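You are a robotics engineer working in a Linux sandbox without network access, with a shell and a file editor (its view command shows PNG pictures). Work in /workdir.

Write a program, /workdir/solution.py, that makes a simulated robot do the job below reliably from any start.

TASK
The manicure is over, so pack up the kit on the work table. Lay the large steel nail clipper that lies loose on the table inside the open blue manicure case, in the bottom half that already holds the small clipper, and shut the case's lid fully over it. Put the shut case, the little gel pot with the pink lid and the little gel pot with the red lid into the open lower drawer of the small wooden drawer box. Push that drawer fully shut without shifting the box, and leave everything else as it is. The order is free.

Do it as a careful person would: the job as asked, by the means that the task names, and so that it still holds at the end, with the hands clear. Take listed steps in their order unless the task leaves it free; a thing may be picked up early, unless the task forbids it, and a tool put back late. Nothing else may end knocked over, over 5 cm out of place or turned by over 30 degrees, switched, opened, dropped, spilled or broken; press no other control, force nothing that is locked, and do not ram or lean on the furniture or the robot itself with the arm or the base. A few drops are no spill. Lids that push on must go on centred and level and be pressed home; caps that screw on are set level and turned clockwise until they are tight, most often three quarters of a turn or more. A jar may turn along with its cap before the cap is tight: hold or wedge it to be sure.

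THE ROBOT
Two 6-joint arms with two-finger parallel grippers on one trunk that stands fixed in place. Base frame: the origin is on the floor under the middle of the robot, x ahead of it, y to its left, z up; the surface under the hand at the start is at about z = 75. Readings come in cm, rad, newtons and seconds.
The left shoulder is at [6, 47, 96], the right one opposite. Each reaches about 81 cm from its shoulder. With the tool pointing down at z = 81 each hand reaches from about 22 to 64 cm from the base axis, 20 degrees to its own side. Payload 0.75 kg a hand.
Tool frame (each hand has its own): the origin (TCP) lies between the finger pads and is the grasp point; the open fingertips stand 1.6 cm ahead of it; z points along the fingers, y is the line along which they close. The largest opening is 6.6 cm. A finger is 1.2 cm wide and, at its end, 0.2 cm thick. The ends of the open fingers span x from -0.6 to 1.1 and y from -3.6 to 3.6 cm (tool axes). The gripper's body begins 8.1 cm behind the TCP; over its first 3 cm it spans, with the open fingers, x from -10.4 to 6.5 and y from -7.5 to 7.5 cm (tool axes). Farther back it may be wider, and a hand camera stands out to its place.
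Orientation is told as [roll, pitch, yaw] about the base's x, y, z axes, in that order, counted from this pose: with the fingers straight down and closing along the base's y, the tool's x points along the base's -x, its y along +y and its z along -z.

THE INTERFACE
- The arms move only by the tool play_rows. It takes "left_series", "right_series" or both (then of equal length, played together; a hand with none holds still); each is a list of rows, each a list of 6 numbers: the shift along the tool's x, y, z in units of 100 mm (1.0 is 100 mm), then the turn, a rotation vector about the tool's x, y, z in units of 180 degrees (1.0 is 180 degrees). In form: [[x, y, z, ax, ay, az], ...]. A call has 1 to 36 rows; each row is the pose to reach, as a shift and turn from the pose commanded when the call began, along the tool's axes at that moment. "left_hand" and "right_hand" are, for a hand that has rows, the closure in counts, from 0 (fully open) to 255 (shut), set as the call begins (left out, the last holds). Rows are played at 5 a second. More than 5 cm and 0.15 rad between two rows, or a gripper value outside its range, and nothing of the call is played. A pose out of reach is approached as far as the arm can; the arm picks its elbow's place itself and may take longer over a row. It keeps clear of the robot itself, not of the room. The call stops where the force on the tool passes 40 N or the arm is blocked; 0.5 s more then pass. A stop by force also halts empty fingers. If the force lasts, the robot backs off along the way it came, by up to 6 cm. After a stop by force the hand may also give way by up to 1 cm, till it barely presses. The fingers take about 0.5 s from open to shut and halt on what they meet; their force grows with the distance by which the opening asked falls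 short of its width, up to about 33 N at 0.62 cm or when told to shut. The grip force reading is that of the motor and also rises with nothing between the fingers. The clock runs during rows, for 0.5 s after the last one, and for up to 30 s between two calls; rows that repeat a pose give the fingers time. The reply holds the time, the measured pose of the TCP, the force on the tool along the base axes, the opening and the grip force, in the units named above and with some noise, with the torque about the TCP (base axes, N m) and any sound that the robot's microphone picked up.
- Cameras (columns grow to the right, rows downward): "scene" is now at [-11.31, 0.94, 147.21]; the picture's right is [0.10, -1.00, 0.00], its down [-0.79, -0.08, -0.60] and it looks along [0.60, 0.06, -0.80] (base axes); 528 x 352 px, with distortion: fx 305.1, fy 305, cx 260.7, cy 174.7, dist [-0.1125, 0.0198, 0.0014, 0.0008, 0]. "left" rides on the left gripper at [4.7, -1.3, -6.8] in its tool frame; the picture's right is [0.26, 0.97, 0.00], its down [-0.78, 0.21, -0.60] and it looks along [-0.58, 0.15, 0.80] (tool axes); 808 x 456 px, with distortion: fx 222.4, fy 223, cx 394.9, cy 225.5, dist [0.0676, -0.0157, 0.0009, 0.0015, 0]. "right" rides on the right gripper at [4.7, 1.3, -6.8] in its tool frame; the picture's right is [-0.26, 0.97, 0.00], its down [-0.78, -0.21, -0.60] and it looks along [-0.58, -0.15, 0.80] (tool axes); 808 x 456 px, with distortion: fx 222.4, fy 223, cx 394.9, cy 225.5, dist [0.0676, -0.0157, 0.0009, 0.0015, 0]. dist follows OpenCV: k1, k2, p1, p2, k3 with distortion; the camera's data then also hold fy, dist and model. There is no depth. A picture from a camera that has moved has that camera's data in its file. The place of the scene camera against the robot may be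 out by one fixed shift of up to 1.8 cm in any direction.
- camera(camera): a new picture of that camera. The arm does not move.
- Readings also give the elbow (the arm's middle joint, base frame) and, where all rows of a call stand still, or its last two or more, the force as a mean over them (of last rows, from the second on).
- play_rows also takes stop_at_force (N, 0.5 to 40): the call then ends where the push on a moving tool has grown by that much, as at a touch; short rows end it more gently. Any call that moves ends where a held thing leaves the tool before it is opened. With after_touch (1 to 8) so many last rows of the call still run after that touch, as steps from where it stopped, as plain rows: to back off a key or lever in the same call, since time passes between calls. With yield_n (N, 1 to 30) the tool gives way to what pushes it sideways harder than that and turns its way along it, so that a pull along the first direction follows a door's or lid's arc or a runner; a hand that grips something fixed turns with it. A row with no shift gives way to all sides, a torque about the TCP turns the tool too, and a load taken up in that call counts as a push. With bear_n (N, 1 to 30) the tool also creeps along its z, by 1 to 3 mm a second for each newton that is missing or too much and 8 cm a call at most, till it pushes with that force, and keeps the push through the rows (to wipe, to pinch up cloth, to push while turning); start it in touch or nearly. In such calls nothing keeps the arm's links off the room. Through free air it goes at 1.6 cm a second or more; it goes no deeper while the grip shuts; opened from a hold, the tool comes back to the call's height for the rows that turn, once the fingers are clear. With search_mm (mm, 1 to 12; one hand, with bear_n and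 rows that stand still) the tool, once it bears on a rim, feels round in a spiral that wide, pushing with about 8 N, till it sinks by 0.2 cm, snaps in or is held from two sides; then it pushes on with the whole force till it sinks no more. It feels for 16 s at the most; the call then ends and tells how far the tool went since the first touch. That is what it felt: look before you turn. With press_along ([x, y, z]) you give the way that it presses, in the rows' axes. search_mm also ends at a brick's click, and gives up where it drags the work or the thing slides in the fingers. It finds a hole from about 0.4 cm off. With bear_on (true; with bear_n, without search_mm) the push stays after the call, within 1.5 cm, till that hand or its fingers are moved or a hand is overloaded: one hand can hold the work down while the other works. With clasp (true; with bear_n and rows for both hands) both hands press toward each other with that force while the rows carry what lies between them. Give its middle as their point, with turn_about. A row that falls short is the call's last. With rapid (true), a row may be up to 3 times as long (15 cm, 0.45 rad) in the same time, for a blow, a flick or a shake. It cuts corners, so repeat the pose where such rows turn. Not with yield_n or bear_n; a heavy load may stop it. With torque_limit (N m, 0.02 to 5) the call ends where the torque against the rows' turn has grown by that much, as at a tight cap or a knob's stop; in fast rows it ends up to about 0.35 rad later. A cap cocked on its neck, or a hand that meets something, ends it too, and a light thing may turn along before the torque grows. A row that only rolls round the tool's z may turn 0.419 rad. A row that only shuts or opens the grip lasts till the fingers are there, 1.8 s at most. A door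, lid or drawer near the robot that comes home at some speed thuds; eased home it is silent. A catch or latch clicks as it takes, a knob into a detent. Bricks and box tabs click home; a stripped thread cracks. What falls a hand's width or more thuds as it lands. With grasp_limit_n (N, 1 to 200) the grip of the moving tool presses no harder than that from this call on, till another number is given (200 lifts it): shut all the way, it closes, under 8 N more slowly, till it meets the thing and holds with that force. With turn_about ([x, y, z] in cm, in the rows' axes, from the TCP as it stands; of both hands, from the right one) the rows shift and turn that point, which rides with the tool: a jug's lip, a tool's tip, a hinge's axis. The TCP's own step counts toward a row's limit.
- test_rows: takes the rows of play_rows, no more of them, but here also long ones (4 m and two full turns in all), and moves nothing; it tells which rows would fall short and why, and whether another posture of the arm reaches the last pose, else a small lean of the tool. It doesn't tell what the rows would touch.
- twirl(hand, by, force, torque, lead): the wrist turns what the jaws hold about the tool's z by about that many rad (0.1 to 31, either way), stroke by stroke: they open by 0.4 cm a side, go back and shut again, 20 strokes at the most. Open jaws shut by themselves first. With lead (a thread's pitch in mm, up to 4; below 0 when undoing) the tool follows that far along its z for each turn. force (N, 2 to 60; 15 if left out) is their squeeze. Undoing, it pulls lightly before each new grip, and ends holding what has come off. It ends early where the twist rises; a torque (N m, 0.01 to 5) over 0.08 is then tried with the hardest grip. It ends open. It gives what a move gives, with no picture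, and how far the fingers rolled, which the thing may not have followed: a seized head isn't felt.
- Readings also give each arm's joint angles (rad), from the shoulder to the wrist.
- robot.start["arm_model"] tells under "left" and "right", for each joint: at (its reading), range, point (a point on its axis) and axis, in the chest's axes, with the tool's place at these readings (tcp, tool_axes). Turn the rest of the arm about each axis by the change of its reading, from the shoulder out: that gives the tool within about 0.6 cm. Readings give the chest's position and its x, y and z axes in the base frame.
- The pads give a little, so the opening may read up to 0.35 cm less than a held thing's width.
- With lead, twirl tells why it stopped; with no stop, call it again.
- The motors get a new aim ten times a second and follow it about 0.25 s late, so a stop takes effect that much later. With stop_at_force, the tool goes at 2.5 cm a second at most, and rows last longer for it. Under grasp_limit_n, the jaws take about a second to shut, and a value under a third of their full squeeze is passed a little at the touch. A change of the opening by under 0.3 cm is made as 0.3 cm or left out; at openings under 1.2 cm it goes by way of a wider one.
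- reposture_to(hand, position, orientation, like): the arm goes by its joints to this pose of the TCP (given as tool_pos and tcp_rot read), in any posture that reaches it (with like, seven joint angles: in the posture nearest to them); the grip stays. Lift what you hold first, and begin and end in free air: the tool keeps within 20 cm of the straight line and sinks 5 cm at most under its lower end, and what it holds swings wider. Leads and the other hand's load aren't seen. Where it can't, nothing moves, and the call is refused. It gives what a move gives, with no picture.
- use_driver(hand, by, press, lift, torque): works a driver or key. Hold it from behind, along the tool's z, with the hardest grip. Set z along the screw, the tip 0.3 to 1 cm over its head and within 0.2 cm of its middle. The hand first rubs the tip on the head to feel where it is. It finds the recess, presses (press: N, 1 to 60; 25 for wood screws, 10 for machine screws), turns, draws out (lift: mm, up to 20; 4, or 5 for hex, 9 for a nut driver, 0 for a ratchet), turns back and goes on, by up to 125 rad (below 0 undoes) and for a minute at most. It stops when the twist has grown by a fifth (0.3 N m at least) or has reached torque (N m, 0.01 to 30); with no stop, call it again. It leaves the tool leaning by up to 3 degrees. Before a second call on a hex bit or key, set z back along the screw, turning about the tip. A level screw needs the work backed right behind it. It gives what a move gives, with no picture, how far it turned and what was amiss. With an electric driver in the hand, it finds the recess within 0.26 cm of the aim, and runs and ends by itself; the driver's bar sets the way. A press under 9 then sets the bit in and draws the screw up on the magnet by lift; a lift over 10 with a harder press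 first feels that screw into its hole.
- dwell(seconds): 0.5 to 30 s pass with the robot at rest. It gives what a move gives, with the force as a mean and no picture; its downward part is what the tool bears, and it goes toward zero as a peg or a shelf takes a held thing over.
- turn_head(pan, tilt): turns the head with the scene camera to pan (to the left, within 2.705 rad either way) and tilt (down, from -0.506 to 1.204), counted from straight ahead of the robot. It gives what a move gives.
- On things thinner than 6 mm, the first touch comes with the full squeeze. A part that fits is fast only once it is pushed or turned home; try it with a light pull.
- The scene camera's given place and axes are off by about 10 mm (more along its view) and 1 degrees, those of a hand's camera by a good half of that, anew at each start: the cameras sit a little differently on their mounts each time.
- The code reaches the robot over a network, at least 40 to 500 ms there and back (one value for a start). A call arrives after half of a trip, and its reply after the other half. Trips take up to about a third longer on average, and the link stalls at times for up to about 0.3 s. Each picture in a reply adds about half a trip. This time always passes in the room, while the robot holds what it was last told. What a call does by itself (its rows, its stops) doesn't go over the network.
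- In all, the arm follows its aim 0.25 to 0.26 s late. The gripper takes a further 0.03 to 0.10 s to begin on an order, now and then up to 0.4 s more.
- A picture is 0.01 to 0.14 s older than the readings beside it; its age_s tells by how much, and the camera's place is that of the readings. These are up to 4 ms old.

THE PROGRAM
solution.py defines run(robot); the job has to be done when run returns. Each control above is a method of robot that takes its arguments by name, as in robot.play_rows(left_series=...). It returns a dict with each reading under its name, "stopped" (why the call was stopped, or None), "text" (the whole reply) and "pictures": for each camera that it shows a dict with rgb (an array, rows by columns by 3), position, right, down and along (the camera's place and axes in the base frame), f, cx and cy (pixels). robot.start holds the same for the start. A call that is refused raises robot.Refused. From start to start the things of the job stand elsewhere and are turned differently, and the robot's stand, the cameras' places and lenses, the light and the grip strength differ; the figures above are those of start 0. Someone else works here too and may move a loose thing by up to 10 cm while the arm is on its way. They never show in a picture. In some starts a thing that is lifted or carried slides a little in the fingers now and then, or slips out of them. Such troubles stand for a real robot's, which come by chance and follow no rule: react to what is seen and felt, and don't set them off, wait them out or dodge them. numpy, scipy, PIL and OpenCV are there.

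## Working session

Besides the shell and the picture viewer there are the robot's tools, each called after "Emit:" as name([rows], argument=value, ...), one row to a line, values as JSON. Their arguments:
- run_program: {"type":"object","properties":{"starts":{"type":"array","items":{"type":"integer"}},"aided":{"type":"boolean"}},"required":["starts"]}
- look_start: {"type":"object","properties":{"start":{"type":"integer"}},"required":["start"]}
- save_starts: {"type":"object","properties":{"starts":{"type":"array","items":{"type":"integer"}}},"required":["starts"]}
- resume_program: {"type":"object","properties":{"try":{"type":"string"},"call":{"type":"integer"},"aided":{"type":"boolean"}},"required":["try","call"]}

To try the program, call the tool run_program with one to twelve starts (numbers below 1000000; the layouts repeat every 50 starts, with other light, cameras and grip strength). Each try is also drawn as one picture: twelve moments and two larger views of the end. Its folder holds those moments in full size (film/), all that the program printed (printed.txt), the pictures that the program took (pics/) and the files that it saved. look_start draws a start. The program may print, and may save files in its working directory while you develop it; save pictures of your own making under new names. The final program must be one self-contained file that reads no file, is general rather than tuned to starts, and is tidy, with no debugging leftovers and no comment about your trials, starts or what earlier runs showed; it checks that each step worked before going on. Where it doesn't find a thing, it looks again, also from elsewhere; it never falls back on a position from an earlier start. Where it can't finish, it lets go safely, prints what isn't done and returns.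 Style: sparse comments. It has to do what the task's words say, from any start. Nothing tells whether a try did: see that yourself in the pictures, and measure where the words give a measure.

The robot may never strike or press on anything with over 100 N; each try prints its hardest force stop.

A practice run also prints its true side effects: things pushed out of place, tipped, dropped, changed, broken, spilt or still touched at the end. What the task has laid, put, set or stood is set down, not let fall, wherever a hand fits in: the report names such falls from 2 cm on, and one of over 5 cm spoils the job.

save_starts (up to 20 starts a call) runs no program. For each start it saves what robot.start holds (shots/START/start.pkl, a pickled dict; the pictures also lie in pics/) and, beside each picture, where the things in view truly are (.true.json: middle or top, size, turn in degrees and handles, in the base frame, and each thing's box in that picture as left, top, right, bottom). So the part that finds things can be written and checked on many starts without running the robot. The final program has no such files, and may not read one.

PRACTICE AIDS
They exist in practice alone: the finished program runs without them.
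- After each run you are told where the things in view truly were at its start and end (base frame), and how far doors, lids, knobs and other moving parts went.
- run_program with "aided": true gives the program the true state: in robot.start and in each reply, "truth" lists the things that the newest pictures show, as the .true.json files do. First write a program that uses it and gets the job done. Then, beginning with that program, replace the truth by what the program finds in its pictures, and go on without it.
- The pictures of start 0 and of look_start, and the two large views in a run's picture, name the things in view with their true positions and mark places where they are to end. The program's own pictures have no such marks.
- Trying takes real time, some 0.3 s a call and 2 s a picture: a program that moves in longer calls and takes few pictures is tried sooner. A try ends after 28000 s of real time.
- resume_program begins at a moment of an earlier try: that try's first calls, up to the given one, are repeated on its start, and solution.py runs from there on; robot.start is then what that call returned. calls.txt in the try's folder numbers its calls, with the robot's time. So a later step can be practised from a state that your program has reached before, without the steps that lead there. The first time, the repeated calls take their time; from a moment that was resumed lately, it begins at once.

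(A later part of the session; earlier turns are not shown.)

```bash
cd /workdir/dev && cat src/60_room.py src/70_search.py src/80_kit.py
```

```text
TABLE_LOW, TABLE_HIGH = np.array([19.0, -60.0]), np.array([72.0, 58.0])
CRUISE = TABLE + 9.5


def table_edge(view):
    """How near to the robot the table's top begins."""
    top = TopView(view, [10, -25], [60, 15], TABLE, 0.5)
    wood = (warmth(top.rgb) > 0.6 * warmth(view.table_colour())) & (top.rgb[..., 0] > 0.4 * view.table_colour()[0]) & top.valid
    return float(np.median(top.points[0, wood.argmax(1), 0]))


class Room:
    """What is known of the things on the table, and the ways that a hand can take among them."""

    def __init__(self):
        self.drawer, self.case, self.clipper = None, None, None
        self.pots, self.stowed_pots = [], []
        self.edge = 0.0

    def floor(self, xy):
        return FLOOR if self.drawer is not None and self.drawer.holds(xy) else TABLE

    def place_drawer(self, drawer):
        """Take a better estimate of the drawer; what lies in it goes along."""
        for thing in (self.case, *self.stowed_pots):
            if thing is not None and self.drawer.holds(thing.xy):
                thing.xy = drawer.world(self.drawer.local(at(thing.xy, 0.0)))[:2]
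        self.drawer = drawer

    def solids(self, without=()):
        solids = [Solid(np.zeros(3), 0.0, STAND)]
        for thing in (self.drawer, self.case, self.clipper, *self.pots, *self.stowed_pots):
            if thing is not None and not any(thing is other for other in without):
                solids.append(thing.solid())
        return solids

    def gap(self, points, solids):
        return min(solid.gap(points) for solid in solids)

    def fault(self, arm, pose, opening, solids, margin=1.8):
        """Zero where a hand can come down to this pose with ease, about four where it cannot."""
        fault = max(arm.strain(pose), arm.strain(raised(pose, 6)))
        if fault > 8:
            return steep(fault) + 10
        points = hand_points(opening, arm.sign) @ pose[1].T + pose[0]
        return steep(fault) + steep(excess(margin, self.gap(points, solids), margin / 3))

    def route(self, arm, goal, height):
        """Up to a height, across and down, turning the way that the wrist's range allows."""
        (a, R0), (b, R1) = arm.pose(), goal
        a, b = at(a, max(a[2], height)), at(b, max(b[2], height))
        turn = wrap(np.arctan2(-R1[0, 1], R1[1, 1]) - np.arctan2(-R0[0, 1], R0[1, 1]))
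        options = []
        for angle in (turn, turn - np.copysign(2 * np.pi, turn)):
            rest = vec_of(rot_z(-angle) @ R1 @ R0.T)
            shares = np.linspace(0, 1, 2 + int(max(abs(angle) / 0.35, np.linalg.norm(b - a) / 3)))
            poses = [(a + t * (b - a), rot_z(t * angle) @ rot_vec(t * rest) @ R0) for t in shares]
            options.append((np.abs(np.diff([arm.joints_for(pose)[5] for pose in poses])).sum(), poses))
        return least(options)[1]

    def travel(self, arm, goal, height=CRUISE, opening=None, without=()):
        points = hand_points(max(arm.opening(), opening or 0), arm.sign)
        if arm.load is not None:
            points = np.vstack([points, arm.load.points()])
        solids = self.solids(without)
        for level in np.arange(height, TABLE + 30):
            poses = self.route(arm, goal, level)
            if self.gap(np.vstack([points @ R.T + tip for tip, R in poses]), solids) > 1.3:
                break
        if poses[0][0][2] > arm.pose()[0][2] + 1:
            arm.move(poses[0], step=1.5 if arm.load else 2.5)
        arm.doubt()
        arm.follow(poses[1:] + [goal] * bool(poses[-1][0][2] > goal[0][2]), step=2.0 if arm.load else 3.2, opening=opening)

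    def overlook(self, arm, xy, yaw=None, distance=11.0):
        """The fault and pose of a hand that looks at a place, if possible along the line that yaw gives."""
        yaw = arm.bearing(xy) if yaw is None else yaw
        options, solids = [], self.solids()
        target = at(xy, self.floor(xy) + 0.4) + grid([-2, 0, 2], [-2, 0, 2], [0])
        screens = [self.case.solid()] if self.case is not None and not self.case.is_shut() and not self.case.covers(xy) else []
        for turn in np.arange(8) * np.pi / 4:
            for tilt in np.array([-30, -15, 0, 15, 30, 42]) * DEG:
                R = pointing(yaw + turn, tilt)
                pose = at(xy, self.floor(xy)) + R[:, 2] * distance / R[2, 2], R
                liking = 0.8 * abs(np.sin(turn)) + abs(tilt) + 0.1 * abs(wrap(yaw + turn - arm.bearing(xy)))
                hidden = sum(screen.hides(target, pose[0] + R @ (arm.mount[0] - TIP)).mean() for screen in screens)
                options.append((self.fault(arm, pose, MAX_OPENING, solids, 3.0) + liking + 4 * hidden, pose))
        return least(options)
PARKED = {"left": (np.array([28.0, 38.0, 97.0]), DOWN), "right": (np.array([30.0, -42.0, 97.0]), DOWN)}
OUTLOOKS = {"left": [(42, 15), (32, 33), (30, 0), (46, 36), (30, 16)],
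            "right": [(38, -22), (32, -38), (48, -34), (46, -10), (30, -8), (30, -22)]}


class Search:
    """Finds things: hints from wide views, then a close look by the hand that is to take them."""

    def __init__(self, robot, room, arms):
        self.robot, self.room, self.arms = robot, room, arms

    def park(self, arm):
        if np.linalg.norm(arm.pose()[0] - PARKED[arm.side][0]) > 3:
            self.room.travel(arm, PARKED[arm.side], opening=None if arm.load else MAX_OPENING)

    def scene(self):
        for arm in self.arms:
            self.park(arm)
        return View(self.robot.camera(camera="scene")["pictures"]["scene"])

    def wide_views(self, arm):
        """Views with the part of the table that each is good for."""
        yield self.scene(), TABLE_LOW, TABLE_HIGH
        for xy in np.array(OUTLOOKS[arm.side], float):
            fault, pose = self.room.overlook(arm, xy, distance=22.0)
            if fault < 5:
                self.room.travel(arm, pose, opening=MAX_OPENING)
                yield arm.look(), np.maximum(xy - 20, TABLE_LOW), xy + 20
        yield self.scene(), TABLE_LOW, TABLE_HIGH

    def closely(self, arm, name, known, hints, sight):
        """Look at the known place and then at each hint, till sight makes the thing out."""
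        guesses, views, tried = list(known), self.wide_views(arm), []

        def visits(guess):
            return sum(np.linalg.norm(guess.xy - xy) < 3 for xy in tried)

        while len(tried) < 12:
            if not guesses:
                wide = next(views, None)
                if wide is None:
                    break
                guesses = list(hints(*wide))
                continue
            guess = guesses.pop(0)
            yaw = guess.yaw + visits(guess) * 0.9 if isinstance(guess, Case) else arm.bearing(guess.xy) + visits(guess) * 1.5
            fault, pose = self.room.overlook(arm, guess.xy, yaw)
            if visits(guess) > 2 or fault > 20:
                continue
            tried.append(guess.xy)
            self.room.travel(arm, pose, opening=MAX_OPENING)
            view = arm.look()
            thing = sight(arm, view, guess)
            if thing is not None:
                return thing
            guesses = [hint for hint in hints(view, guess.xy - 14, guess.xy + 14) if visits(hint) < 2][:1] + guesses
        raise Lost(f"{name} is not to be found within the {arm.side} hand's reach")

    def case_hints(self, view, low, high):
        patches = find_dark_patches(view, low, high)
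        if self.room.case is not None and self.room.case.is_shut():
            cases = [find_shut_case(view, Case(xy, yaw), 3, self.room.floor(xy))[0] for xy, yaw in patches]
            cases = [replace(c, yaw=self.room.case.yaw + wrap(c.yaw - self.room.case.yaw, np.pi)) for c in cases]
        else:
            cases = [find_open_case(view, xy, 5)[0] for xy, _ in patches]
        return sorted((c for c in cases if c.score > 0.2), key=lambda c: -c.score)[:3]

    def sight_case(self, arm, view, guess, radius=5.0):
        """The case in a close view, open or shut. Keeps the corrected view for a look inside."""
        case, fix = find_open_case(view, guess.xy, radius, 92 * DEG if guess.is_shut() else guess.lid)
        if case.score < 0.5:
            options = [find_open_case(view, guess.xy, radius, lid * DEG) for lid in (() if guess.is_shut() else (40, 65, 92, 120, 150))]
            case, fix = max(options + [(case, fix)], key=lambda option: option[0].score)
        if case.score < 0.45:
            case, fix = find_shut_case(view, guess, radius, self.room.floor(guess.xy))
            if case.score < 0.6:
                return None
        arm.learn(view, fix)
        self.room.case, self.view = case, view.fixed(fix)
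        return case

    def case(self, arm):
        known = [self.room.case] if self.room.case is not None else []
        return self.closely(arm, "the case", known, self.case_hints, self.sight_case)

    def sight_clipper(self, arm, view, guess, radius=6.0):
        for clipper in find_clippers(view, guess.xy - radius, guess.xy + radius):
            if clipper.score > 0.5 and not self.room.case.covers(clipper.xy):
                self.room.clipper = clipper
                return clipper
        return None

    def clipper(self, arm):
        def hints(view, low, high):
            return [c for c in find_clippers(view, low, high) if c.score > 0.15 and not self.room.case.covers(c.xy)][:3]

        known = [self.room.clipper] if self.room.clipper is not None else []
        return self.closely(arm, "the large clipper", known, hints, self.sight_clipper)

    def loose_pots(self, view, low, high):
        return [p for p in find_pots(view, low, high) if p.score > 0.2 and not self.room.drawer.holds(p.xy)]

    def sight_pot(self, arm, view, guess, radius=6.0):
        pots = [p for p in self.loose_pots(view, guess.xy - radius, guess.xy + radius) if p.score > 0.35]
        if not pots:
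            return None
        pot = min(pots, key=lambda p: np.linalg.norm(p.xy - guess.xy))
        self.room.pots = [pot] + [p for p in self.room.pots if p is not guess and np.linalg.norm(p.xy - pot.xy) > 3.5]
        return pot

    def pot(self, arm):
        def hints(view, low, high):
            self.room.pots = self.loose_pots(view, low, high)
            return list(self.room.pots)

        return self.closely(arm, "a gel pot", self.room.pots[:1], hints, self.sight_pot)

    def sight_drawer(self, arm, view, radius=4.0, out_spread=1.0):
        drawer, fix = fit_drawer(view, self.room.drawer, radius, out_spread)
        if drawer.score < 0.45:
            return None
        arm.learn(view, fix)
        self.room.place_drawer(drawer)
        return view.fixed(fix)

    def into_drawer(self, arm, first=None):
        """Corrected views of the drawer's inside, from one place after another."""
        drawer = self.room.drawer
        poses = [self.room.overlook(arm, drawer.world([x, y, 0])[:2], drawer.yaw + turn, 16.0)[1]
                 for x, y, turn in ((-8, 0, 0.0), (-11, -2, 0.0), (-7, 2, 0.7))]
        for pose in [first] * (first is not None) + poses:
            self.room.travel(arm, pose, opening=MAX_OPENING)
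            view = self.sight_drawer(arm, arm.look())
            if view is not None:
                yield view

    def drawer(self, arm):
        for view, low, high in self.wide_views(arm):
            for self.room.drawer in find_drawers(view, low, high)[:1]:
                if any(self.into_drawer(arm)):
                    return
        raise Lost("the open drawer is not to be found")

    def count_pots(self, arm, expected):
        """See which pots stand in the drawer, from more places if there are fewer than expected."""
        room = self.room
        room.stowed_pots = []
        for view in self.into_drawer(arm):
            case = fit_shut_case(view, room.case)[0]
            room.case = case if case.score > 0.5 else room.case
            for pot in find_pots(view, room.drawer.xy - 16, room.drawer.xy + [4, 16], FLOOR):
                if pot.score > 0.3 and room.drawer.holds(pot.xy) and all(np.linalg.norm(pot.xy - p.xy) > 2.8 for p in room.stowed_pots):
                    room.stowed_pots.append(pot)
            if len(room.stowed_pots) >= expected:
                break
        return len(room.stowed_pots)
FLIPS = (0.0, np.pi)
SHUT_BLOCK = np.array([[[-5.25, -3.3, -1.0], [5.25, 3.3, 1.1]]])
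CASE_GRIPS = [(np.array([x, 0.05, -0.7]), pointing(flip, tilt * DEG))
              for x in (-1.9, 1.9) for flip in FLIPS for tilt in (-20, -10, 0, 10, 20, 30)]


def tilt_of(R):
    return np.arccos(min(-R[2, 2], 1.0))


def lid_pusher(angle, R, offset=1.3):
    """The pose, in the case's frame, of shut fingers on the outside of the lid."""
    return HINGE + rot_x(-angle) @ np.array([0.0, -4.8, offset]), R


def on_lid(lean, R):
    """The pose, in the case's frame, of fingers astride the lid, which stands that far from upright."""
    return HINGE + rot_x(lean) @ np.array([0.0, 0.5, 3.4]), rot_x(lean) @ R


class Kit:
    """The right hand's work: the clipper into the case, the lid shut, the case to the left hand."""

    def __init__(self, room, search, left, right):
        self.room, self.search, self.left, self.arm = room, search, left, right
        self.laid, self.latched, self.presses = False, False, 0

    def plan_clipper(self, case, clipper):
        """Fault, the hand's axes in the clipper's frame, and those for laying it in the case's."""
        room, arm, options = self.room, self.arm, []
        others = room.solids(without=(room.case, room.clipper))
        around = others if case.covers(clipper.xy) else others + [case.solid()]
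        for tilt in np.array([0, 10, -10, 20, -20]) * DEG:
            pick = least((room.fault(arm, self.on_clipper(clipper, R), 3.0, around) + 6 * abs(lean), R)
                         for lean in (0, 0.14, -0.14) for R in (pointing(flip, tilt, lean) for flip in FLIPS))
            lay = least((room.fault(arm, self.in_lane(case, R), 2.2, others), R) for R in (pointing(flip, tilt) for flip in FLIPS))
            options.append((pick[0] + lay[0] + 1.5 * abs(tilt), pick[1], lay[1]))
        return least(options)

    def on_clipper(self, clipper, R):
        return at(clipper.xy, self.room.floor(clipper.xy) + 0.05) + 0.3 * heading(clipper.yaw), rot_z(clipper.yaw) @ R

    def in_lane(self, case, R):
        return case.place((np.array([0.7, -1.15, -0.65]), R))

    def plan_lid(self, case):
        others = self.room.solids(without=(self.room.case, self.room.clipper))
        return least((max(self.room.fault(self.arm, case.place(lid_pusher(a, R)), 0.0, others) for a in (0, 2.0)) + tilt_of(R), R)
                     for R in (pointing(flip, tilt * DEG) for flip in FLIPS for tilt in (0, 10, -10, 20, -20)))

    def awkwardness(self, case, clipper):
        return self.plan_lid(case)[0] + (self.plan_clipper(case, clipper)[0] if clipper else 0.0)

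    def advance(self):
        """Look at the case and do the next thing that it needs. True once it is packed and shut."""
        case = self.search.case(self.arm)
        if case.is_shut():
            if not self.laid:
                raise Lost("the case is shut without the large clipper")
            if self.latched or self.presses > 2:
                return True
            self.press_lid(case, self.plan_lid(case)[1])
            return False
        inside = clipper_in_case(self.search.view, case)
        self.laid = inside is not None and inside.score > 0
        self.room.clipper = None if inside else self.room.clipper
        clipper = inside if inside or self.laid else self.search.clipper(self.arm)
        goal = self.better_place(case, None if self.laid else clipper)
        if goal is not None:
            self.drag(case, goal)
        elif self.laid:
            self.shut_lid(case)
        else:
            self.lay_clipper(case, clipper, loose=inside is None)
        return False

    def better_place(self, case, clipper):
        """A place that the open case can be dragged to and that is clearly better for the work, if there is one."""
        room, now = self.room, self.awkwardness(case, clipper)
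        if now < 1.3:
            return None
        others, options = room.solids(without=(case,)), [(now - 0.6, None)]
        body = case.world(grid(np.linspace(-5, 5, 6), [-3.3, 0, 4.2], [-0.5]))
        for shift in (length * heading(a) for length in (4, 8, 12, 16) for a in np.arange(12) * np.pi / 6):
            goal = replace(case, xy=case.xy + shift[:2])
            if goal.xy[0] > min(room.edge + 8, case.xy[0] - 0.1) and np.linalg.norm(goal.xy - self.arm.shoulder[:2]) < 56:
                gaps = [room.gap(body + unit(shift) * s, others) for s in np.arange(1, np.linalg.norm(shift) + 0.1)]
                cost = np.mean([excess(3.0, gap, 1.5) for gap in gaps]) + excess(min(gaps[0], 1.0), min(gaps), 0.2) + 0.03 * len(gaps)
                if cost < least(options)[0]:
                    options.append((cost + self.awkwardness(goal, clipper), goal))
        return least(options)[1]

    def plan_drag(self, case, goal):
        room, arm, others = self.room, self.arm, self.room.solids(without=(case,))
        return least((room.fault(arm, case.place(on_lid(lean, R)), MAX_OPENING, others) + 3 * abs(lean) + tilt_of(R)
                      + room.fault(arm, goal.place(on_lid(0.1, R)), 5.5, others), lean, R)
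                     for lean in np.array([0, 10, -10, 20, -20]) * DEG
                     for R in (pointing(flip, tilt * DEG) for flip in FLIPS for tilt in (0, 15, -15, 30, -30)))

    def drag(self, case, goal):
        room, arm = self.room, self.arm
        _, lean, R = self.plan_drag(case, goal)
        room.travel(arm, raised(case.place(on_lid(lean, R)), 6.5), opening=MAX_OPENING, without=(case,))
        seen = self.search.sight_case(arm, arm.look(), case, 2.5)
        if seen is None or seen.is_shut():
            raise Trouble("the case is not where it was")
        lean += np.clip(np.pi / 2 - seen.lid - lean, -0.6, 0.6) * (abs(seen.lid - np.pi / 2) > 0.3)
        start, end = seen.place(on_lid(lean, R)), replace(seen, xy=seen.xy + goal.xy - case.xy).place(on_lid(0.1, R))
        arm.settle(raised(start, 4.0), within=(0.5, 0.4, 0.7))
        arm.move(start, step=1.0)
        if arm.grip(0.0) < 0.3:
            raise Trouble("the lid was missed")
        room.case = goal
        # Pressing on the hinge would lever the bottom half up, so the hinge is kept just off the table.
        end = raised(end, arm.pose()[0][2] - start[0][2] + 0.7)
        arm.follow([raised(arm.pose(), 1.3), raised(end, 0.6)], step=0.8, free=False)
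        arm.settle(end, within=(1.0, 1.0, 0.25), step=0.4)
        arm.grip(5.5)
        arm.move(raised(arm.pose(), 5.5), step=1.2)

    def lay_clipper(self, case, clipper, loose):
        room, arm = self.room, self.arm
        _, pick, lay = self.plan_clipper(case, clipper)
        lift = 0.0 if loose else 0.35
        room.travel(arm, raised(self.on_clipper(clipper, pick), 4.5), opening=4.0 if loose else 2.6, without=(clipper,))
        if loose:
            seen = self.search.sight_clipper(arm, arm.look(), clipper, 2.0)
            if seen is None or abs(wrap(seen.yaw - clipper.yaw, np.pi)) > 0.5:
                raise Trouble("the clipper is not where it was")
            pick = rot_z(np.pi * (abs(wrap(seen.yaw - clipper.yaw)) > np.pi / 2)) @ pick
            clipper = seen
        pose = raised(self.on_clipper(clipper, pick), lift)
        arm.move(raised(pose, 2.0), step=1.2, opening=3.0 if loose else 2.6)
        arm.settle(raised(pose, 2.0), within=(0.35, 0.3, 0.5))
        rest = arm.touch_down(pose)
        if not 0.7 < arm.grip(0.0) < 1.7:
            raise Trouble("the clipper was missed")
        arm.load = Load((np.zeros(3), pick), CLIPPER_BLOCK, arm.opening(), raised(pose, rest))
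        room.clipper = None
        try:
            room.travel(arm, raised(self.in_lane(case, lay), 8.0), without=(case,))
            seen = self.search.sight_case(arm, arm.look(), case, 3.0)
            if seen is None or seen.is_shut() or abs(wrap(seen.yaw - case.yaw)) > 0.5:
                raise Trouble("the case is not where it was")
            pose = self.in_lane(seen, lay)
            arm.move(raised(pose, 2.5), step=1.2)
            arm.settle(raised(pose, 2.5), within=(0.4, 0.2, 0.5))
            arm.touch_down(pose)
        except Trouble:
            room.clipper = clipper if arm.holds() else Clipper(arm.pose()[0][:2])
            raise
        release(arm, 2.2)

    def shut_lid(self, case):
        room, arm = self.room, self.arm
        R = self.plan_lid(case)[1]
        level = replace(case, rock=0.0)
        arc = [level.place(lid_pusher(a, R)) for a in np.linspace(case.lid + 0.4, 0.08, 12)]
        room.travel(arm, (at(arc[0][0], CRUISE), arc[0][1]), opening=0.0, without=(case,))
        arm.move(arc[0], step=1.2)
        arm.follow(arc[1:], step=0.7, free=False)
        room.case = replace(level, lid=0.0)
        self.press_lid(room.case, R)

    def press_lid(self, case, R):
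        arm, pose = self.arm, case.place(lid_pusher(0.0, R, 1.1))
        if np.linalg.norm(arm.pose()[0] - pose[0]) > 2:
            self.room.travel(arm, raised(pose, 1.5), opening=0.0, without=(case,))
        self.presses += 1
        try:
            for depth in np.arange(0.2, 3.0, 0.4):
                if "click" in arm.move(raised(pose, -depth), step=0.5, free=False):
                    self.latched = True
                    break
        except Stopped:
            self.latched = "click" in arm.reply["text"]
        arm.move(raised(pose, 3.0), step=1.2, free=False)


def release(arm, opening):
    """Let go of the load and draw the hand straight up."""
    pose, arm.load = arm.pose(), None
    arm.grip(min(opening, MAX_OPENING))
    arm.move(raised(pose, 1.5), step=0.7, free=False)
    arm.move(raised(pose, 8.0), step=1.6)
```

```bash
cd /workdir/dev && cat src/30_view.py src/40_case.py src/50_small.py
```

```text
class View:
    """A picture with its camera."""

    def __init__(self, picture):
        self.rgb = np.asarray(picture["rgb"])
        self.t = np.array(picture["position"], float)
        u, _, v = np.linalg.svd(np.column_stack([picture["right"], picture["down"], picture["along"]]))
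        self.R = u @ v
        self.f = np.array([picture["f"], picture.get("fy", picture["f"])])
        self.c = np.array([picture["cx"], picture["cy"]])
        self.dist = np.array(picture.get("dist", np.zeros(5)))
        self.tcp, self.tool, self.opening, self.load = self.t, None, None, None
        self.spread = np.array([0.015, 0.015, 0.8])
        self.smooth = cv2.GaussianBlur(self.rgb.astype(np.float32), (0, 0), 0.7)

    def shifted(self, turn, shift):
        view, Q = copy.copy(self), rot_vec(turn)
        view.R, view.t, view.tcp = Q @ self.R, self.tcp + Q @ (self.t - self.tcp) + shift, self.tcp + shift
        view.tool = None if self.tool is None else Q @ self.tool
        return view

    def fixed(self, fix):
        return self.shifted(at(fix, 0.0), fix[2] * UP)

    def lens(self, x, y):
        k1, k2, p1, p2 = self.dist[:4]
        r = np.minimum(x * x + y * y, 4.2)
        return 1 + k1 * r + k2 * r * r, 2 * p1 * x * y + p2 * (r + 2 * x * x), p1 * (r + 2 * y * y) + 2 * p2 * x * y

    def project(self, points):
        X = (points - self.t) @ self.R
        z = np.maximum(X[..., 2], 0.05)
        x, y = X[..., 0] / z, X[..., 1] / z
        k, dx, dy = self.lens(x, y)
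        return np.stack([x * k + dx, y * k + dy], -1) * self.f + self.c

    def rays(self, uv):
        m = (np.asarray(uv, float) - self.c) / self.f
        x, y = m[..., 0], m[..., 1]
        for _ in range(10):
            k, dx, dy = self.lens(x, y)
            x, y = (m[..., 0] - dx) / k, (m[..., 1] - dy) / k
        return np.stack([x, y, np.ones_like(x)], -1) @ self.R.T

    def on_level(self, uv, z):
        rays = self.rays(uv)
        return self.t + rays * ((z - self.t[2]) / np.minimum(rays[..., 2], -1e-3))[..., None]

    def scale(self, points):
        """Pixels to a centimetre at these points."""
        return self.f[0] / np.maximum((points - self.t) @ self.R[:, 2], 1.0)

    def tip_pose(self):
        return self.tcp + self.tool @ TIP, self.tool

    def shows(self, points, margin=0.0):
        """Whether points lie in the picture and not behind the hand's own fingers or their load."""
        uv = self.project(points)
        inside = (uv > 2).all(-1) & (uv < np.array(self.rgb.shape[1::-1]) - 3).all(-1) & ((points - self.t) @ self.R[:, 2] > 1)
        if self.tool is None:
            return inside
        eye, X = (self.t - self.tcp) @ self.tool, (points - self.tcp) @ self.tool
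        for z in np.arange(1.6, -4.5, -0.4):
            back = 1.6 - z
            cut = eye + (X - eye) * ((z - eye[2]) / np.maximum(X[..., 2] - eye[2], 1e-3))[..., None]
            across = np.abs(cut[..., 1]) - self.opening / 2
            inside &= ~((X[..., 2] > z) & (across > -0.08 - margin) & (across < 0.3 + 0.5 * back + margin)
                        & (cut[..., 0] > -0.1 - 0.36 * back - margin) & (cut[..., 0] < 1.05 + 0.2 * back + margin))
        if self.load is not None:
            place, axes, blocks = self.load
            inside &= ~behind_blocks((X - place) @ axes, (eye - place) @ axes, blocks)
        return inside

    def normals(self, points, tangents):
        uv = self.project(points)
        along = unit(self.project(points + 0.05 * tangents) - uv)
        return uv, np.column_stack([along[:, 1], -along[:, 0]])

    def table_colour(self):
        pixels = self.smooth[::4, ::4].reshape(-1, 3)
        r, g, b = pixels.T
        wood = (r > 1.2 * g) & (g > 1.15 * b) & (r > 45)
        return np.median(pixels[wood], axis=0) if wood.sum() > 200 else np.array([140.0, 80.0, 45.0])


def sample(image, uv):
    return map_coordinates(image, [uv[..., 1], uv[..., 0]], order=1, mode="nearest")


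def peak(offsets, response):
    i = np.clip(response.argmax(1), 1, len(offsets) - 2)
    a, b, c = (response[np.arange(len(i)), i + k] for k in (-1, 0, 1))
    return offsets[i] + np.clip((a - c) / np.minimum(2 * (a - 2 * b + c), -1e-9), -1, 1) * (offsets[1] - offsets[0]), b


def profile(image, uv, normals, offsets):
    return sample(image, uv[:, None] + offsets[..., None] * normals[:, None])


def find_steps(image, uv, normals, reach, rising=True):
    """Offset and size of the steepest step of the image along each normal."""
    offsets = np.arange(-reach, reach + 0.01, 0.5)
    rise = profile(image, uv, normals, offsets + 1) - profile(image, uv, normals, offsets - 1)
    return peak(offsets, rise if rising else np.abs(rise))


def find_ridges(image, uv, normals, widths, reach):
    """Offset and height of the best bright line of the given width along each normal."""
    offsets = np.linspace(-reach, reach, 33)
    taps = ((-1, -0.5), (-0.3, 1 / 3), (0, 1 / 3), (0.3, 1 / 3), (1, -0.5))
    return peak(offsets, sum(k * profile(image, uv, normals, offsets + o * widths[:, None]) for o, k in taps))


def align(pixels, x, start, spread, uv, normals, offset, weight, noise):
    """Fit x so that pixels(x) lie on the edges found. Also gives how many points agree."""
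    found, weight, count = uv + offset[:, None] * normals, np.clip(weight, 0, 1), len(uv)

    def misfit(x):
        return np.r_[((pixels(x) - found) * normals).sum(1) * weight / noise, (x - start) / spread]

    def loss(z):
        rho = np.array([z, np.ones_like(z), np.zeros_like(z)])
        rho[:, :count] = np.log1p(z[:count]), 1 / (1 + z[:count]), -1 / (1 + z[:count]) ** 2
        return rho

    result = least_squares(misfit, x, x_scale=2 * spread, max_nfev=12, loss=loss)
    return result.x, (weight * (np.abs(result.fun[:count]) < 1.8)).sum()


def polyline(corners, spacing, trim=0.0):
    points, tangents = [], []
    for a, b in zip(corners, corners[1:]):
        length = np.linalg.norm(b - a)
        for s in np.linspace(trim, length - trim, max(2, int(length / spacing))):
            points.append(a + unit(b - a) * s)
            tangents.append(unit(b - a))
    return np.array(points), np.array(tangents)


def nominal_mount(sign):
    along, right = unit(np.array([-0.5772, -0.1535 * sign, 0.802])), np.array([-0.2565 * sign, 0.9665, 0.0])
    right = unit(right - along * (along @ right))
    return np.array([4.73, 1.26 * sign, -6.76]), np.column_stack([right, np.cross(along, right), along])


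def find_mount(pictures, sign):
    """Where the hand camera sits in the tool frame, from the outline of the open fingers."""
    view = View(pictures[0])
    view.t, view.R = nominal_mount(sign)
    view.tcp = view.t
    red = np.max([np.asarray(p["rgb"])[..., 0] for p in pictures], axis=0).astype(np.float32)
    image = np.minimum(cv2.GaussianBlur(red, (0, 0), 0.8), 0.8 * view.table_colour()[0])
    image /= image.max()
    outlines = [polyline(FINGER_OUTLINE * [1, 1, 1], 0.2, 0.12), polyline((FINGER_OUTLINE * [1, -1, 1])[::-1], 0.2, 0.12)]
    points, tangents = (np.vstack(part) for part in zip(*outlines))
    tangents = -tangents
    shifts = np.mgrid[-1.5:1.51:0.125, -1.2:1.21:0.12, -1.8:1.81:0.2].reshape(3, -1).T
    normals, uv = view.normals(points, tangents)[1], view.project(points - shifts[:, None])
    contrast = np.clip(sample(image, uv + 3 * normals) - sample(image, uv - 3 * normals), -0.35, 0.35).mean(1)
    x = np.r_[shifts[contrast.argmax()], 0, 0, 0]
    for reach in (5, 3, 3):
        uv, normals = view.shifted(x[3:], x[:3]).normals(points, tangents)
        offset, size = find_steps(image, uv, normals, reach)
        found, weight = uv + offset[:, None] * normals, np.clip(size / 0.15, 0, 1)

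        def misfit(x):
            gap = ((view.shifted(x[3:], x[:3]).project(points) - found) * normals).sum(1)
            return np.r_[gap * weight / 0.5, x[:3] / 0.5, x[3:] / 0.008]

        x = least_squares(misfit, x, loss="soft_l1").x
    best = view.shifted(x[3:], x[:3])
    return (best.t, best.R), np.mean((np.abs(offset) < 1) & (weight > 0.5))
CASE_HALF = np.array([5.25, 3.0])
HINGE = np.array([0.0, 3.1, 0.0])


def rounded_outline(half_x, half_y, radius, spacing):
    """Points and outward normals round a rectangle with round corners."""
    points, normals = [], []
    for k, (sx, sy) in enumerate(((1, 1), (-1, 1), (-1, -1), (1, -1))):
        corner = np.array([sx * (half_x - radius), sy * (half_y - radius), 0.0])
        for a in np.linspace(0, np.pi / 2, max(2, round(1.57 * radius / spacing)), endpoint=False) + k * np.pi / 2:
            points.append(corner + radius * heading(a))
            normals.append(heading(a))
        n, length = heading((k + 1) * np.pi / 2), 2 * ((half_x, half_y)[k % 2] - radius)
        for s in np.linspace(0, length, max(1, round(length / spacing)), endpoint=False):
            points.append(corner + radius * n + s * np.cross(UP, n))
            normals.append(n)
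    return np.array(points), np.array(normals)


RIM, RIM_NORMALS = rounded_outline(5.05, 2.81, 1.15, 0.35)
LINING = np.array([[x, y, 0.0] for x in (-3.8, -1.3, 1.3, 3.8) for y in (-1.7, 0.0, 1.7)])


@dataclass(eq=False)
class Case:
    """Its frame lies in the joint between the halves, with y toward the hinge."""
    xy: np.ndarray
    yaw: float
    lid: float = 92 * DEG
    rock: float = 3.6 * DEG
    floor: float = TABLE
    score: float = 0.0

    def axes(self):
        return rot_z(self.yaw) @ rot_x(-self.rock)

    def origin(self):
        return at(self.xy, self.floor + 1.0 + 2.8 * abs(np.sin(self.rock)))

    def world(self, points):
        return np.asarray(points) @ self.axes().T + self.origin()

    def local(self, points):
        return (points - self.origin()) @ self.axes()

    def on_lid(self, points):
        return (np.asarray(points) - HINGE) @ rot_x(-self.lid).T + HINGE

    def is_shut(self):
        return self.lid < 8 * DEG

    def covers(self, xy):
        return bool((np.abs(self.local(at(xy, self.floor + 1))[:2]) < CASE_HALF).all())

    def place(self, grip):
        """A pose given in the case's frame, with the case taken as level."""
        return self.world(grip[0]), rot_z(self.yaw) @ grip[1]

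    def solid(self):
        lid = self.on_lid(grid([-5.25, 5.25], [-3, 3], [0, 1.1]))
        return Solid(self.origin(), self.yaw, np.array([[[-5.25, -3.5, -1], [5.25, 3.3, 0]], [at(lid.min(0), -1), lid.max(0)]]))

    def rims(self):
        along = np.cross(UP, RIM_NORMALS)
        points = np.vstack([RIM - 0.2 * UP, self.on_lid(RIM + 0.15 * UP)])
        return self.world(points), np.vstack([along, along @ rot_x(-self.lid).T]) @ self.axes().T

    def rims_in_sight(self, eye):
        """Which rim points neither the lid hides nor the hinge blurs."""
        Q = rot_x(-self.lid)
        e, p = (self.local(eye) - HINGE) @ Q + HINGE, (RIM - 0.2 * UP - HINGE) @ Q + HINGE
        bottom, lid = (RIM[:, 1] < 2.6) | (np.abs(RIM[:, 0]) > 3.2), RIM[:, 1] < 1.6
        for z in (0.0, 0.9):
            share = (z - e[2]) / (p[:, 2] - e[2] + 1e-9)
            cut = e + (p - e) * share[:, None]
            bottom &= ~((share > 0) & (share < 1) & (np.abs(cut[:, :2]) < CASE_HALF + 0.1).all(1))
        if e[2] > -2:
            facing = (unit(e - RIM) * RIM_NORMALS).sum(1)
            lid &= facing > (0.85 if e[2] > 1 else 0.3)
        return np.r_[bottom, lid]


def metal_image(view):
    return np.minimum(view.smooth.min(2) / view.table_colour()[0], 0.85)


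def fit_open_case(view, guess, metal=None):
    """Refine a case by its bright rims. Gives it and the lean and height that the view lacks."""
    metal = metal_image(view) if metal is None else metal
    start = np.r_[guess.xy, guess.yaw, guess.lid, guess.rock, 0, 0, 0]
    spread = np.r_[5, 5, 1, 8 * DEG, 1.2 * DEG, view.spread]
    x = start.copy()
    for reach in (0.6, 0.4, 0.3, 0.25):
        case, seen = Case(x[:2], *x[2:5]), view.fixed(x[5:])
        points, tangents = case.rims()
        use = case.rims_in_sight(seen.t) & seen.shows(points, 0.1)
        if use.sum() < 25:
            return Case(x[:2], *x[2:5]), x[5:]
        uv, normals = seen.normals(points[use], tangents[use])
        scale = seen.scale(points[use])
        offset, height = find_ridges(metal, uv, normals, np.maximum(0.38 * scale, 2.2), reach * np.median(scale) + 0.7)

        def pixels(x):
            return view.fixed(x[5:]).project(Case(x[:2], *x[2:5]).rims()[0][use])

        x, good = align(pixels, x, start, spread / 2, uv, normals, offset, (height - 0.08) / 0.15, 0.3 + 0.03 * scale)
    return Case(x[:2], *x[2:5], score=good / (use.sum() + 20)), x[5:]


def find_open_case(view, near, radius, lid=92 * DEG):
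    """Search round a place for the open case."""
    metal = metal_image(view)
    pixels = view.scale(at(near, TABLE + 1))
    ridge = cv2.GaussianBlur(metal, (0, 0), 0.2 * pixels) - cv2.GaussianBlur(metal, (0, 0), 0.7 * pixels)
    ridge = np.clip(ridge / 0.1, -0.5, 1)
    dark = np.clip((0.55 - view.smooth[..., 0] / view.table_colour()[0]) / 0.15, -1, 1)
    shifts = np.mgrid[-radius:radius + 0.01:0.33, -radius:radius + 0.01:0.33, 0:1].reshape(3, -1).T
    centres = at(near, TABLE + 1) + shifts
    shifts = shifts[(cv2.blur(dark, (int(2 * pixels) + 1,) * 2) > -0.5)[tuple(clipped(view, centres).T[::-1])]]
    if not len(shifts):
        return Case(np.array(near[:2]), 0.0), np.zeros(3)
    ranked = []
    for yaw in np.arange(-np.pi, np.pi, 6 * DEG):
        case = Case(np.array(near[:2]), yaw, lid)
        rims = case.rims()[0][case.rims_in_sight(view.t)][::3]
        lining = case.world(np.vstack([LINING - 0.6 * UP, case.on_lid(LINING + 0.7 * UP)]))
        score = sample(ridge, view.project(rims + shifts[:, None])).sum(1)
        score += 0.6 * sample(dark, view.project(lining + shifts[:, None])).sum(1)
        ranked.append((score.max(), yaw, near[:2] + shifts[score.argmax(), :2]))
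    picks = []
    for _, yaw, xy in sorted(ranked, key=lambda r: -r[0]):
        if len(picks) < 3 and all(abs(wrap(yaw - p.yaw)) > 20 * DEG for p in picks):
            picks.append(Case(xy, yaw, lid))
    return max((fit_open_case(view, p, metal) for p in picks), key=lambda r: r[0].score)


def clipped(view, points):
    return np.clip(view.project(points), 0, np.array(view.rgb.shape[1::-1]) - 1).astype(int)


SHELL, SHELL_NORMALS = rounded_outline(*CASE_HALF, 1.35, 0.3)
SHELL_PROFILE = np.array([[0.12, -0.8], [0.0, -0.35], [0.0, 0.35], [0.12, 0.8], [0.3, 1.0]])


def wood_image(view):
    wood = view.table_colour()
    return (view.smooth[..., 0] - view.smooth[..., 2]) / (wood[0] - wood[2])


def shut_outline(case, eye):
    """The shut case's silhouette from eye, in its own frame, leaving out hinge and clasp."""
    edge = SHELL[:, None] - SHELL_NORMALS[:, None] * SHELL_PROFILE[:, :1] + UP * SHELL_PROFILE[:, 1:]
    sight = edge - case.local(eye)
    outward = (sight * SHELL_NORMALS[:, None]).sum(-1) / -sight[..., 2]
    points = edge[np.arange(len(edge)), outward.argmax(1)]
    hinge = (SHELL[:, 1] > 2.5) & (np.abs(SHELL[:, 0]) < 3.3)
    clasp = (SHELL[:, 1] < -2.5) & (np.abs(SHELL[:, 0]) < 1.0)
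    return points[~hinge & ~clasp], np.cross(UP, SHELL_NORMALS)[~hinge & ~clasp]


def fit_shut_case(view, guess):
    wood = wood_image(view)
    start = np.r_[guess.xy, guess.yaw, 0, 0, 0]
    spread = np.r_[5, 5, 1, view.spread]
    x = start.copy()

    def make(x):
        return replace(guess, xy=x[:2], yaw=x[2])

    for reach in (0.7, 0.4, 0.25, 0.2):
        case, seen = make(x), view.fixed(x[3:])
        local, tangents = shut_outline(case, seen.t)
        use = seen.shows(case.world(local), 0.15)
        if use.sum() < 15:
            return replace(case, score=0.0), x[3:]
        points = case.world(local[use])
        uv, normals = seen.normals(points, tangents[use] @ case.axes().T)
        normals *= np.sign(((seen.project(case.world(1.1 * local[use] * [1, 1, 1 / 1.1])) - uv) * normals).sum(1))[:, None]
        scale = seen.scale(points)
        offset, size = find_steps(wood, uv, normals, np.ceil(reach * np.median(scale)))

        def pixels(x):
            return view.fixed(x[3:]).project(make(x).world(local[use]))

        x, good = align(pixels, x, start, spread / 2, uv, normals, offset, (size - 0.04) / 0.1, 0.3 + 0.04 * scale)
    return replace(make(x), score=good / (use.sum() + 8)), x[3:]
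class TopView:
    """A picture laid out flat on a level, x along the columns and y along the rows."""

    def __init__(self, view, low, high, z, cell):
        self.low, self.cell = np.array(low[:2], float), cell
        x, y = np.meshgrid(np.arange(low[0], high[0], cell), np.arange(low[1], high[1], cell))
        self.points = np.stack([x, y, np.full_like(x, z)], -1)
        uv = view.project(self.points).astype(np.float32)
        self.rgb = cv2.remap(view.smooth, uv[..., 0], uv[..., 1], cv2.INTER_LINEAR, borderMode=cv2.BORDER_REPLICATE)
        self.valid = view.shows(self.points, 0.1)

    def kernel(self, size):
        return cv2.getStructuringElement(cv2.MORPH_ELLIPSE, (int(size / self.cell) | 1,) * 2)

    def blobs(self, mask, smallest, largest):
        count, labels, stats, _ = cv2.connectedComponentsWithStats(mask.astype(np.uint8))
        return [labels == i for i in range(1, count) if smallest < stats[i, cv2.CC_STAT_AREA] * self.cell ** 2 < largest]

    def around(self, blob, gap, width):
        blob = blob.astype(np.uint8)
        return cv2.dilate(blob, self.kernel(2 * (gap + width))) > cv2.dilate(blob, self.kernel(2 * gap))


def warmth(rgb):
    """High for wood, near zero for steel, black and white."""
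    return (rgb[..., 0] - rgb[..., 2]) / (rgb.sum(-1) + 12)


CLIPPER_BLOCK = np.array([[[-2.6, -0.65, 0.0], [2.6, 0.65, 0.7]]])


@dataclass(eq=False)
class Clipper:
    xy: np.ndarray
    yaw: float = 0.0
    score: float = 0.0

    def solid(self):
        return Solid(at(self.xy, TABLE), self.yaw, CLIPPER_BLOCK)


def find_clippers(view, low, high):
    """Steel things of the large clipper's shape on the bare table, the likeliest first."""
    pixels = view.scale(at((low + high) / 2, TABLE))
    top = TopView(view, low - 5, high + 5, TABLE + 0.35, float(np.clip(0.6 / pixels, 0.06, 0.15)))
    warm, wood = warmth(top.rgb), view.table_colour()
    ground = cv2.morphologyEx(cv2.GaussianBlur(warm, (0, 0), 0.12 / top.cell), cv2.MORPH_CLOSE, top.kernel(2.6))
    steel = (warm < 0.62 * ground) & (ground > 0.3 * warmth(wood)) & top.valid
    found = []
    for blob in top.blobs(cv2.morphologyEx(steel.astype(np.uint8), cv2.MORPH_CLOSE, top.kernel(0.3)), 2.0, 13.0):
        points = top.points[blob][:, :2]
        centre = points.mean(0)
        variances, axes = np.linalg.eigh(np.cov(points.T))
        width, length = np.sqrt(12 * variances)
        along = (points - centre) @ axes[:, 1]
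        ends = np.percentile(along, [1, 99])
        axis = axes[:, 1] * (1 if ends.sum() < 0 else -1)
        ring = top.around(blob, 0.35, 0.4)
        bare = np.mean((warm[ring] > 0.7 * ground[ring]) & (ground[ring] > 0.3 * warmth(wood)) & top.valid[ring])
        shine = np.percentile(top.rgb[blob].min(-1), 75) / wood[0]
        fault = ((length - 5.0) / 0.8) ** 2 + ((width - 1.15) / (0.3 + 0.6 / pixels)) ** 2 + ((1 - bare) / 0.25) ** 2
        fault += (max(0.0, 0.5 - shine) / 0.12) ** 2
        middle = centre + axes[:, 1] * ends.mean()
        found.append(Clipper(middle, np.arctan2(axis[1], axis[0]), np.exp(-fault / 4)))
    return sorted(found, key=lambda c: -c.score)


def find_shut_case(view, near, radius, floor):
    """Search round a case's last place for a dark patch of its shape. Keeps the hinge on the likelier side."""
    top = TopView(view, near.xy - radius - 7, near.xy + radius + 7, floor + 1.6, 0.2)
    dark = np.clip((0.45 - warmth(top.rgb) / warmth(view.table_colour())) / 0.2, -1, 1) * top.valid
    offsets = grid(*[np.arange(-35, 36) * top.cell] * 2)[:, ::-1]
    allowed = np.linalg.norm(top.points[..., :2] - near.xy, axis=-1) <= radius
    options = []
    for yaw in near.yaw + np.arange(-90, 90, 5) * DEG:
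        beyond = np.abs(offsets @ rot_z(yaw)[:2, :2]) - CASE_HALF + 1.35
        depth = np.linalg.norm(np.maximum(beyond, 0), axis=1) - 1.35
        shape = np.where(depth < 0, 1.0, -1.5 * (depth < 1.0)).reshape(71, 71)
        match = np.where(allowed, cv2.filter2D(dark.astype(np.float32), -1, shape, borderType=cv2.BORDER_CONSTANT), -np.inf)
        options.append((-match.max(), top.points.reshape(-1, 3)[match.argmax(), :2], yaw))
    _, xy, yaw = least(options)
    return fit_shut_case(view, Case(xy, yaw, 0.0, 0.0, floor))


def clipper_in_case(view, case):
    """The large clipper if it shows in the bottom half, with a score that tells if it lies flat and clear of the rim."""
    cell = 0.1
    x, y = np.meshgrid(np.arange(-4.55, 4.6, cell), np.arange(-2.35, 0.65, cell))
    points = case.world(np.stack([x, y, np.full_like(x, -0.35)], -1))
    steel = sample(view.smooth[..., 1], view.project(points)) > 0.75 * view.table_colour()[1]
    steel &= view.shows(points) & (np.hypot(np.maximum(np.abs(x) - 3.7, 0), np.maximum(-y - 1.5, 0)) < 0.85)
    steel = cv2.morphologyEx(steel.astype(np.uint8), cv2.MORPH_CLOSE, np.ones((3, 5)))
    count, labels, stats, _ = cv2.connectedComponentsWithStats(cv2.morphologyEx(steel, cv2.MORPH_OPEN, np.ones((4, 4))))
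    if count < 2 or stats[1:, cv2.CC_STAT_AREA].max() * cell ** 2 < 2.0:
        return None
    blob = labels == 1 + stats[1:, cv2.CC_STAT_AREA].argmax()
    flat = np.column_stack([x[blob], y[blob]])
    axis = np.linalg.eigh(np.cov(flat.T))[1][:, 1]
    along = flat @ axis
    middle = flat.mean(0) + axis * ((along.min() + along.max()) / 2 - along.mean())
    tips = middle + np.outer([-2.5, 2.5], axis)
    inside = (np.abs(tips[:, 0]) < 4.6).all() and (tips[:, 1] > -2.3).all() and (tips[:, 1] < 0.5).all()
    return Clipper(case.world(at(middle, 0.0))[:2], case.yaw + np.arctan2(axis[1], axis[0]), float(inside))
```

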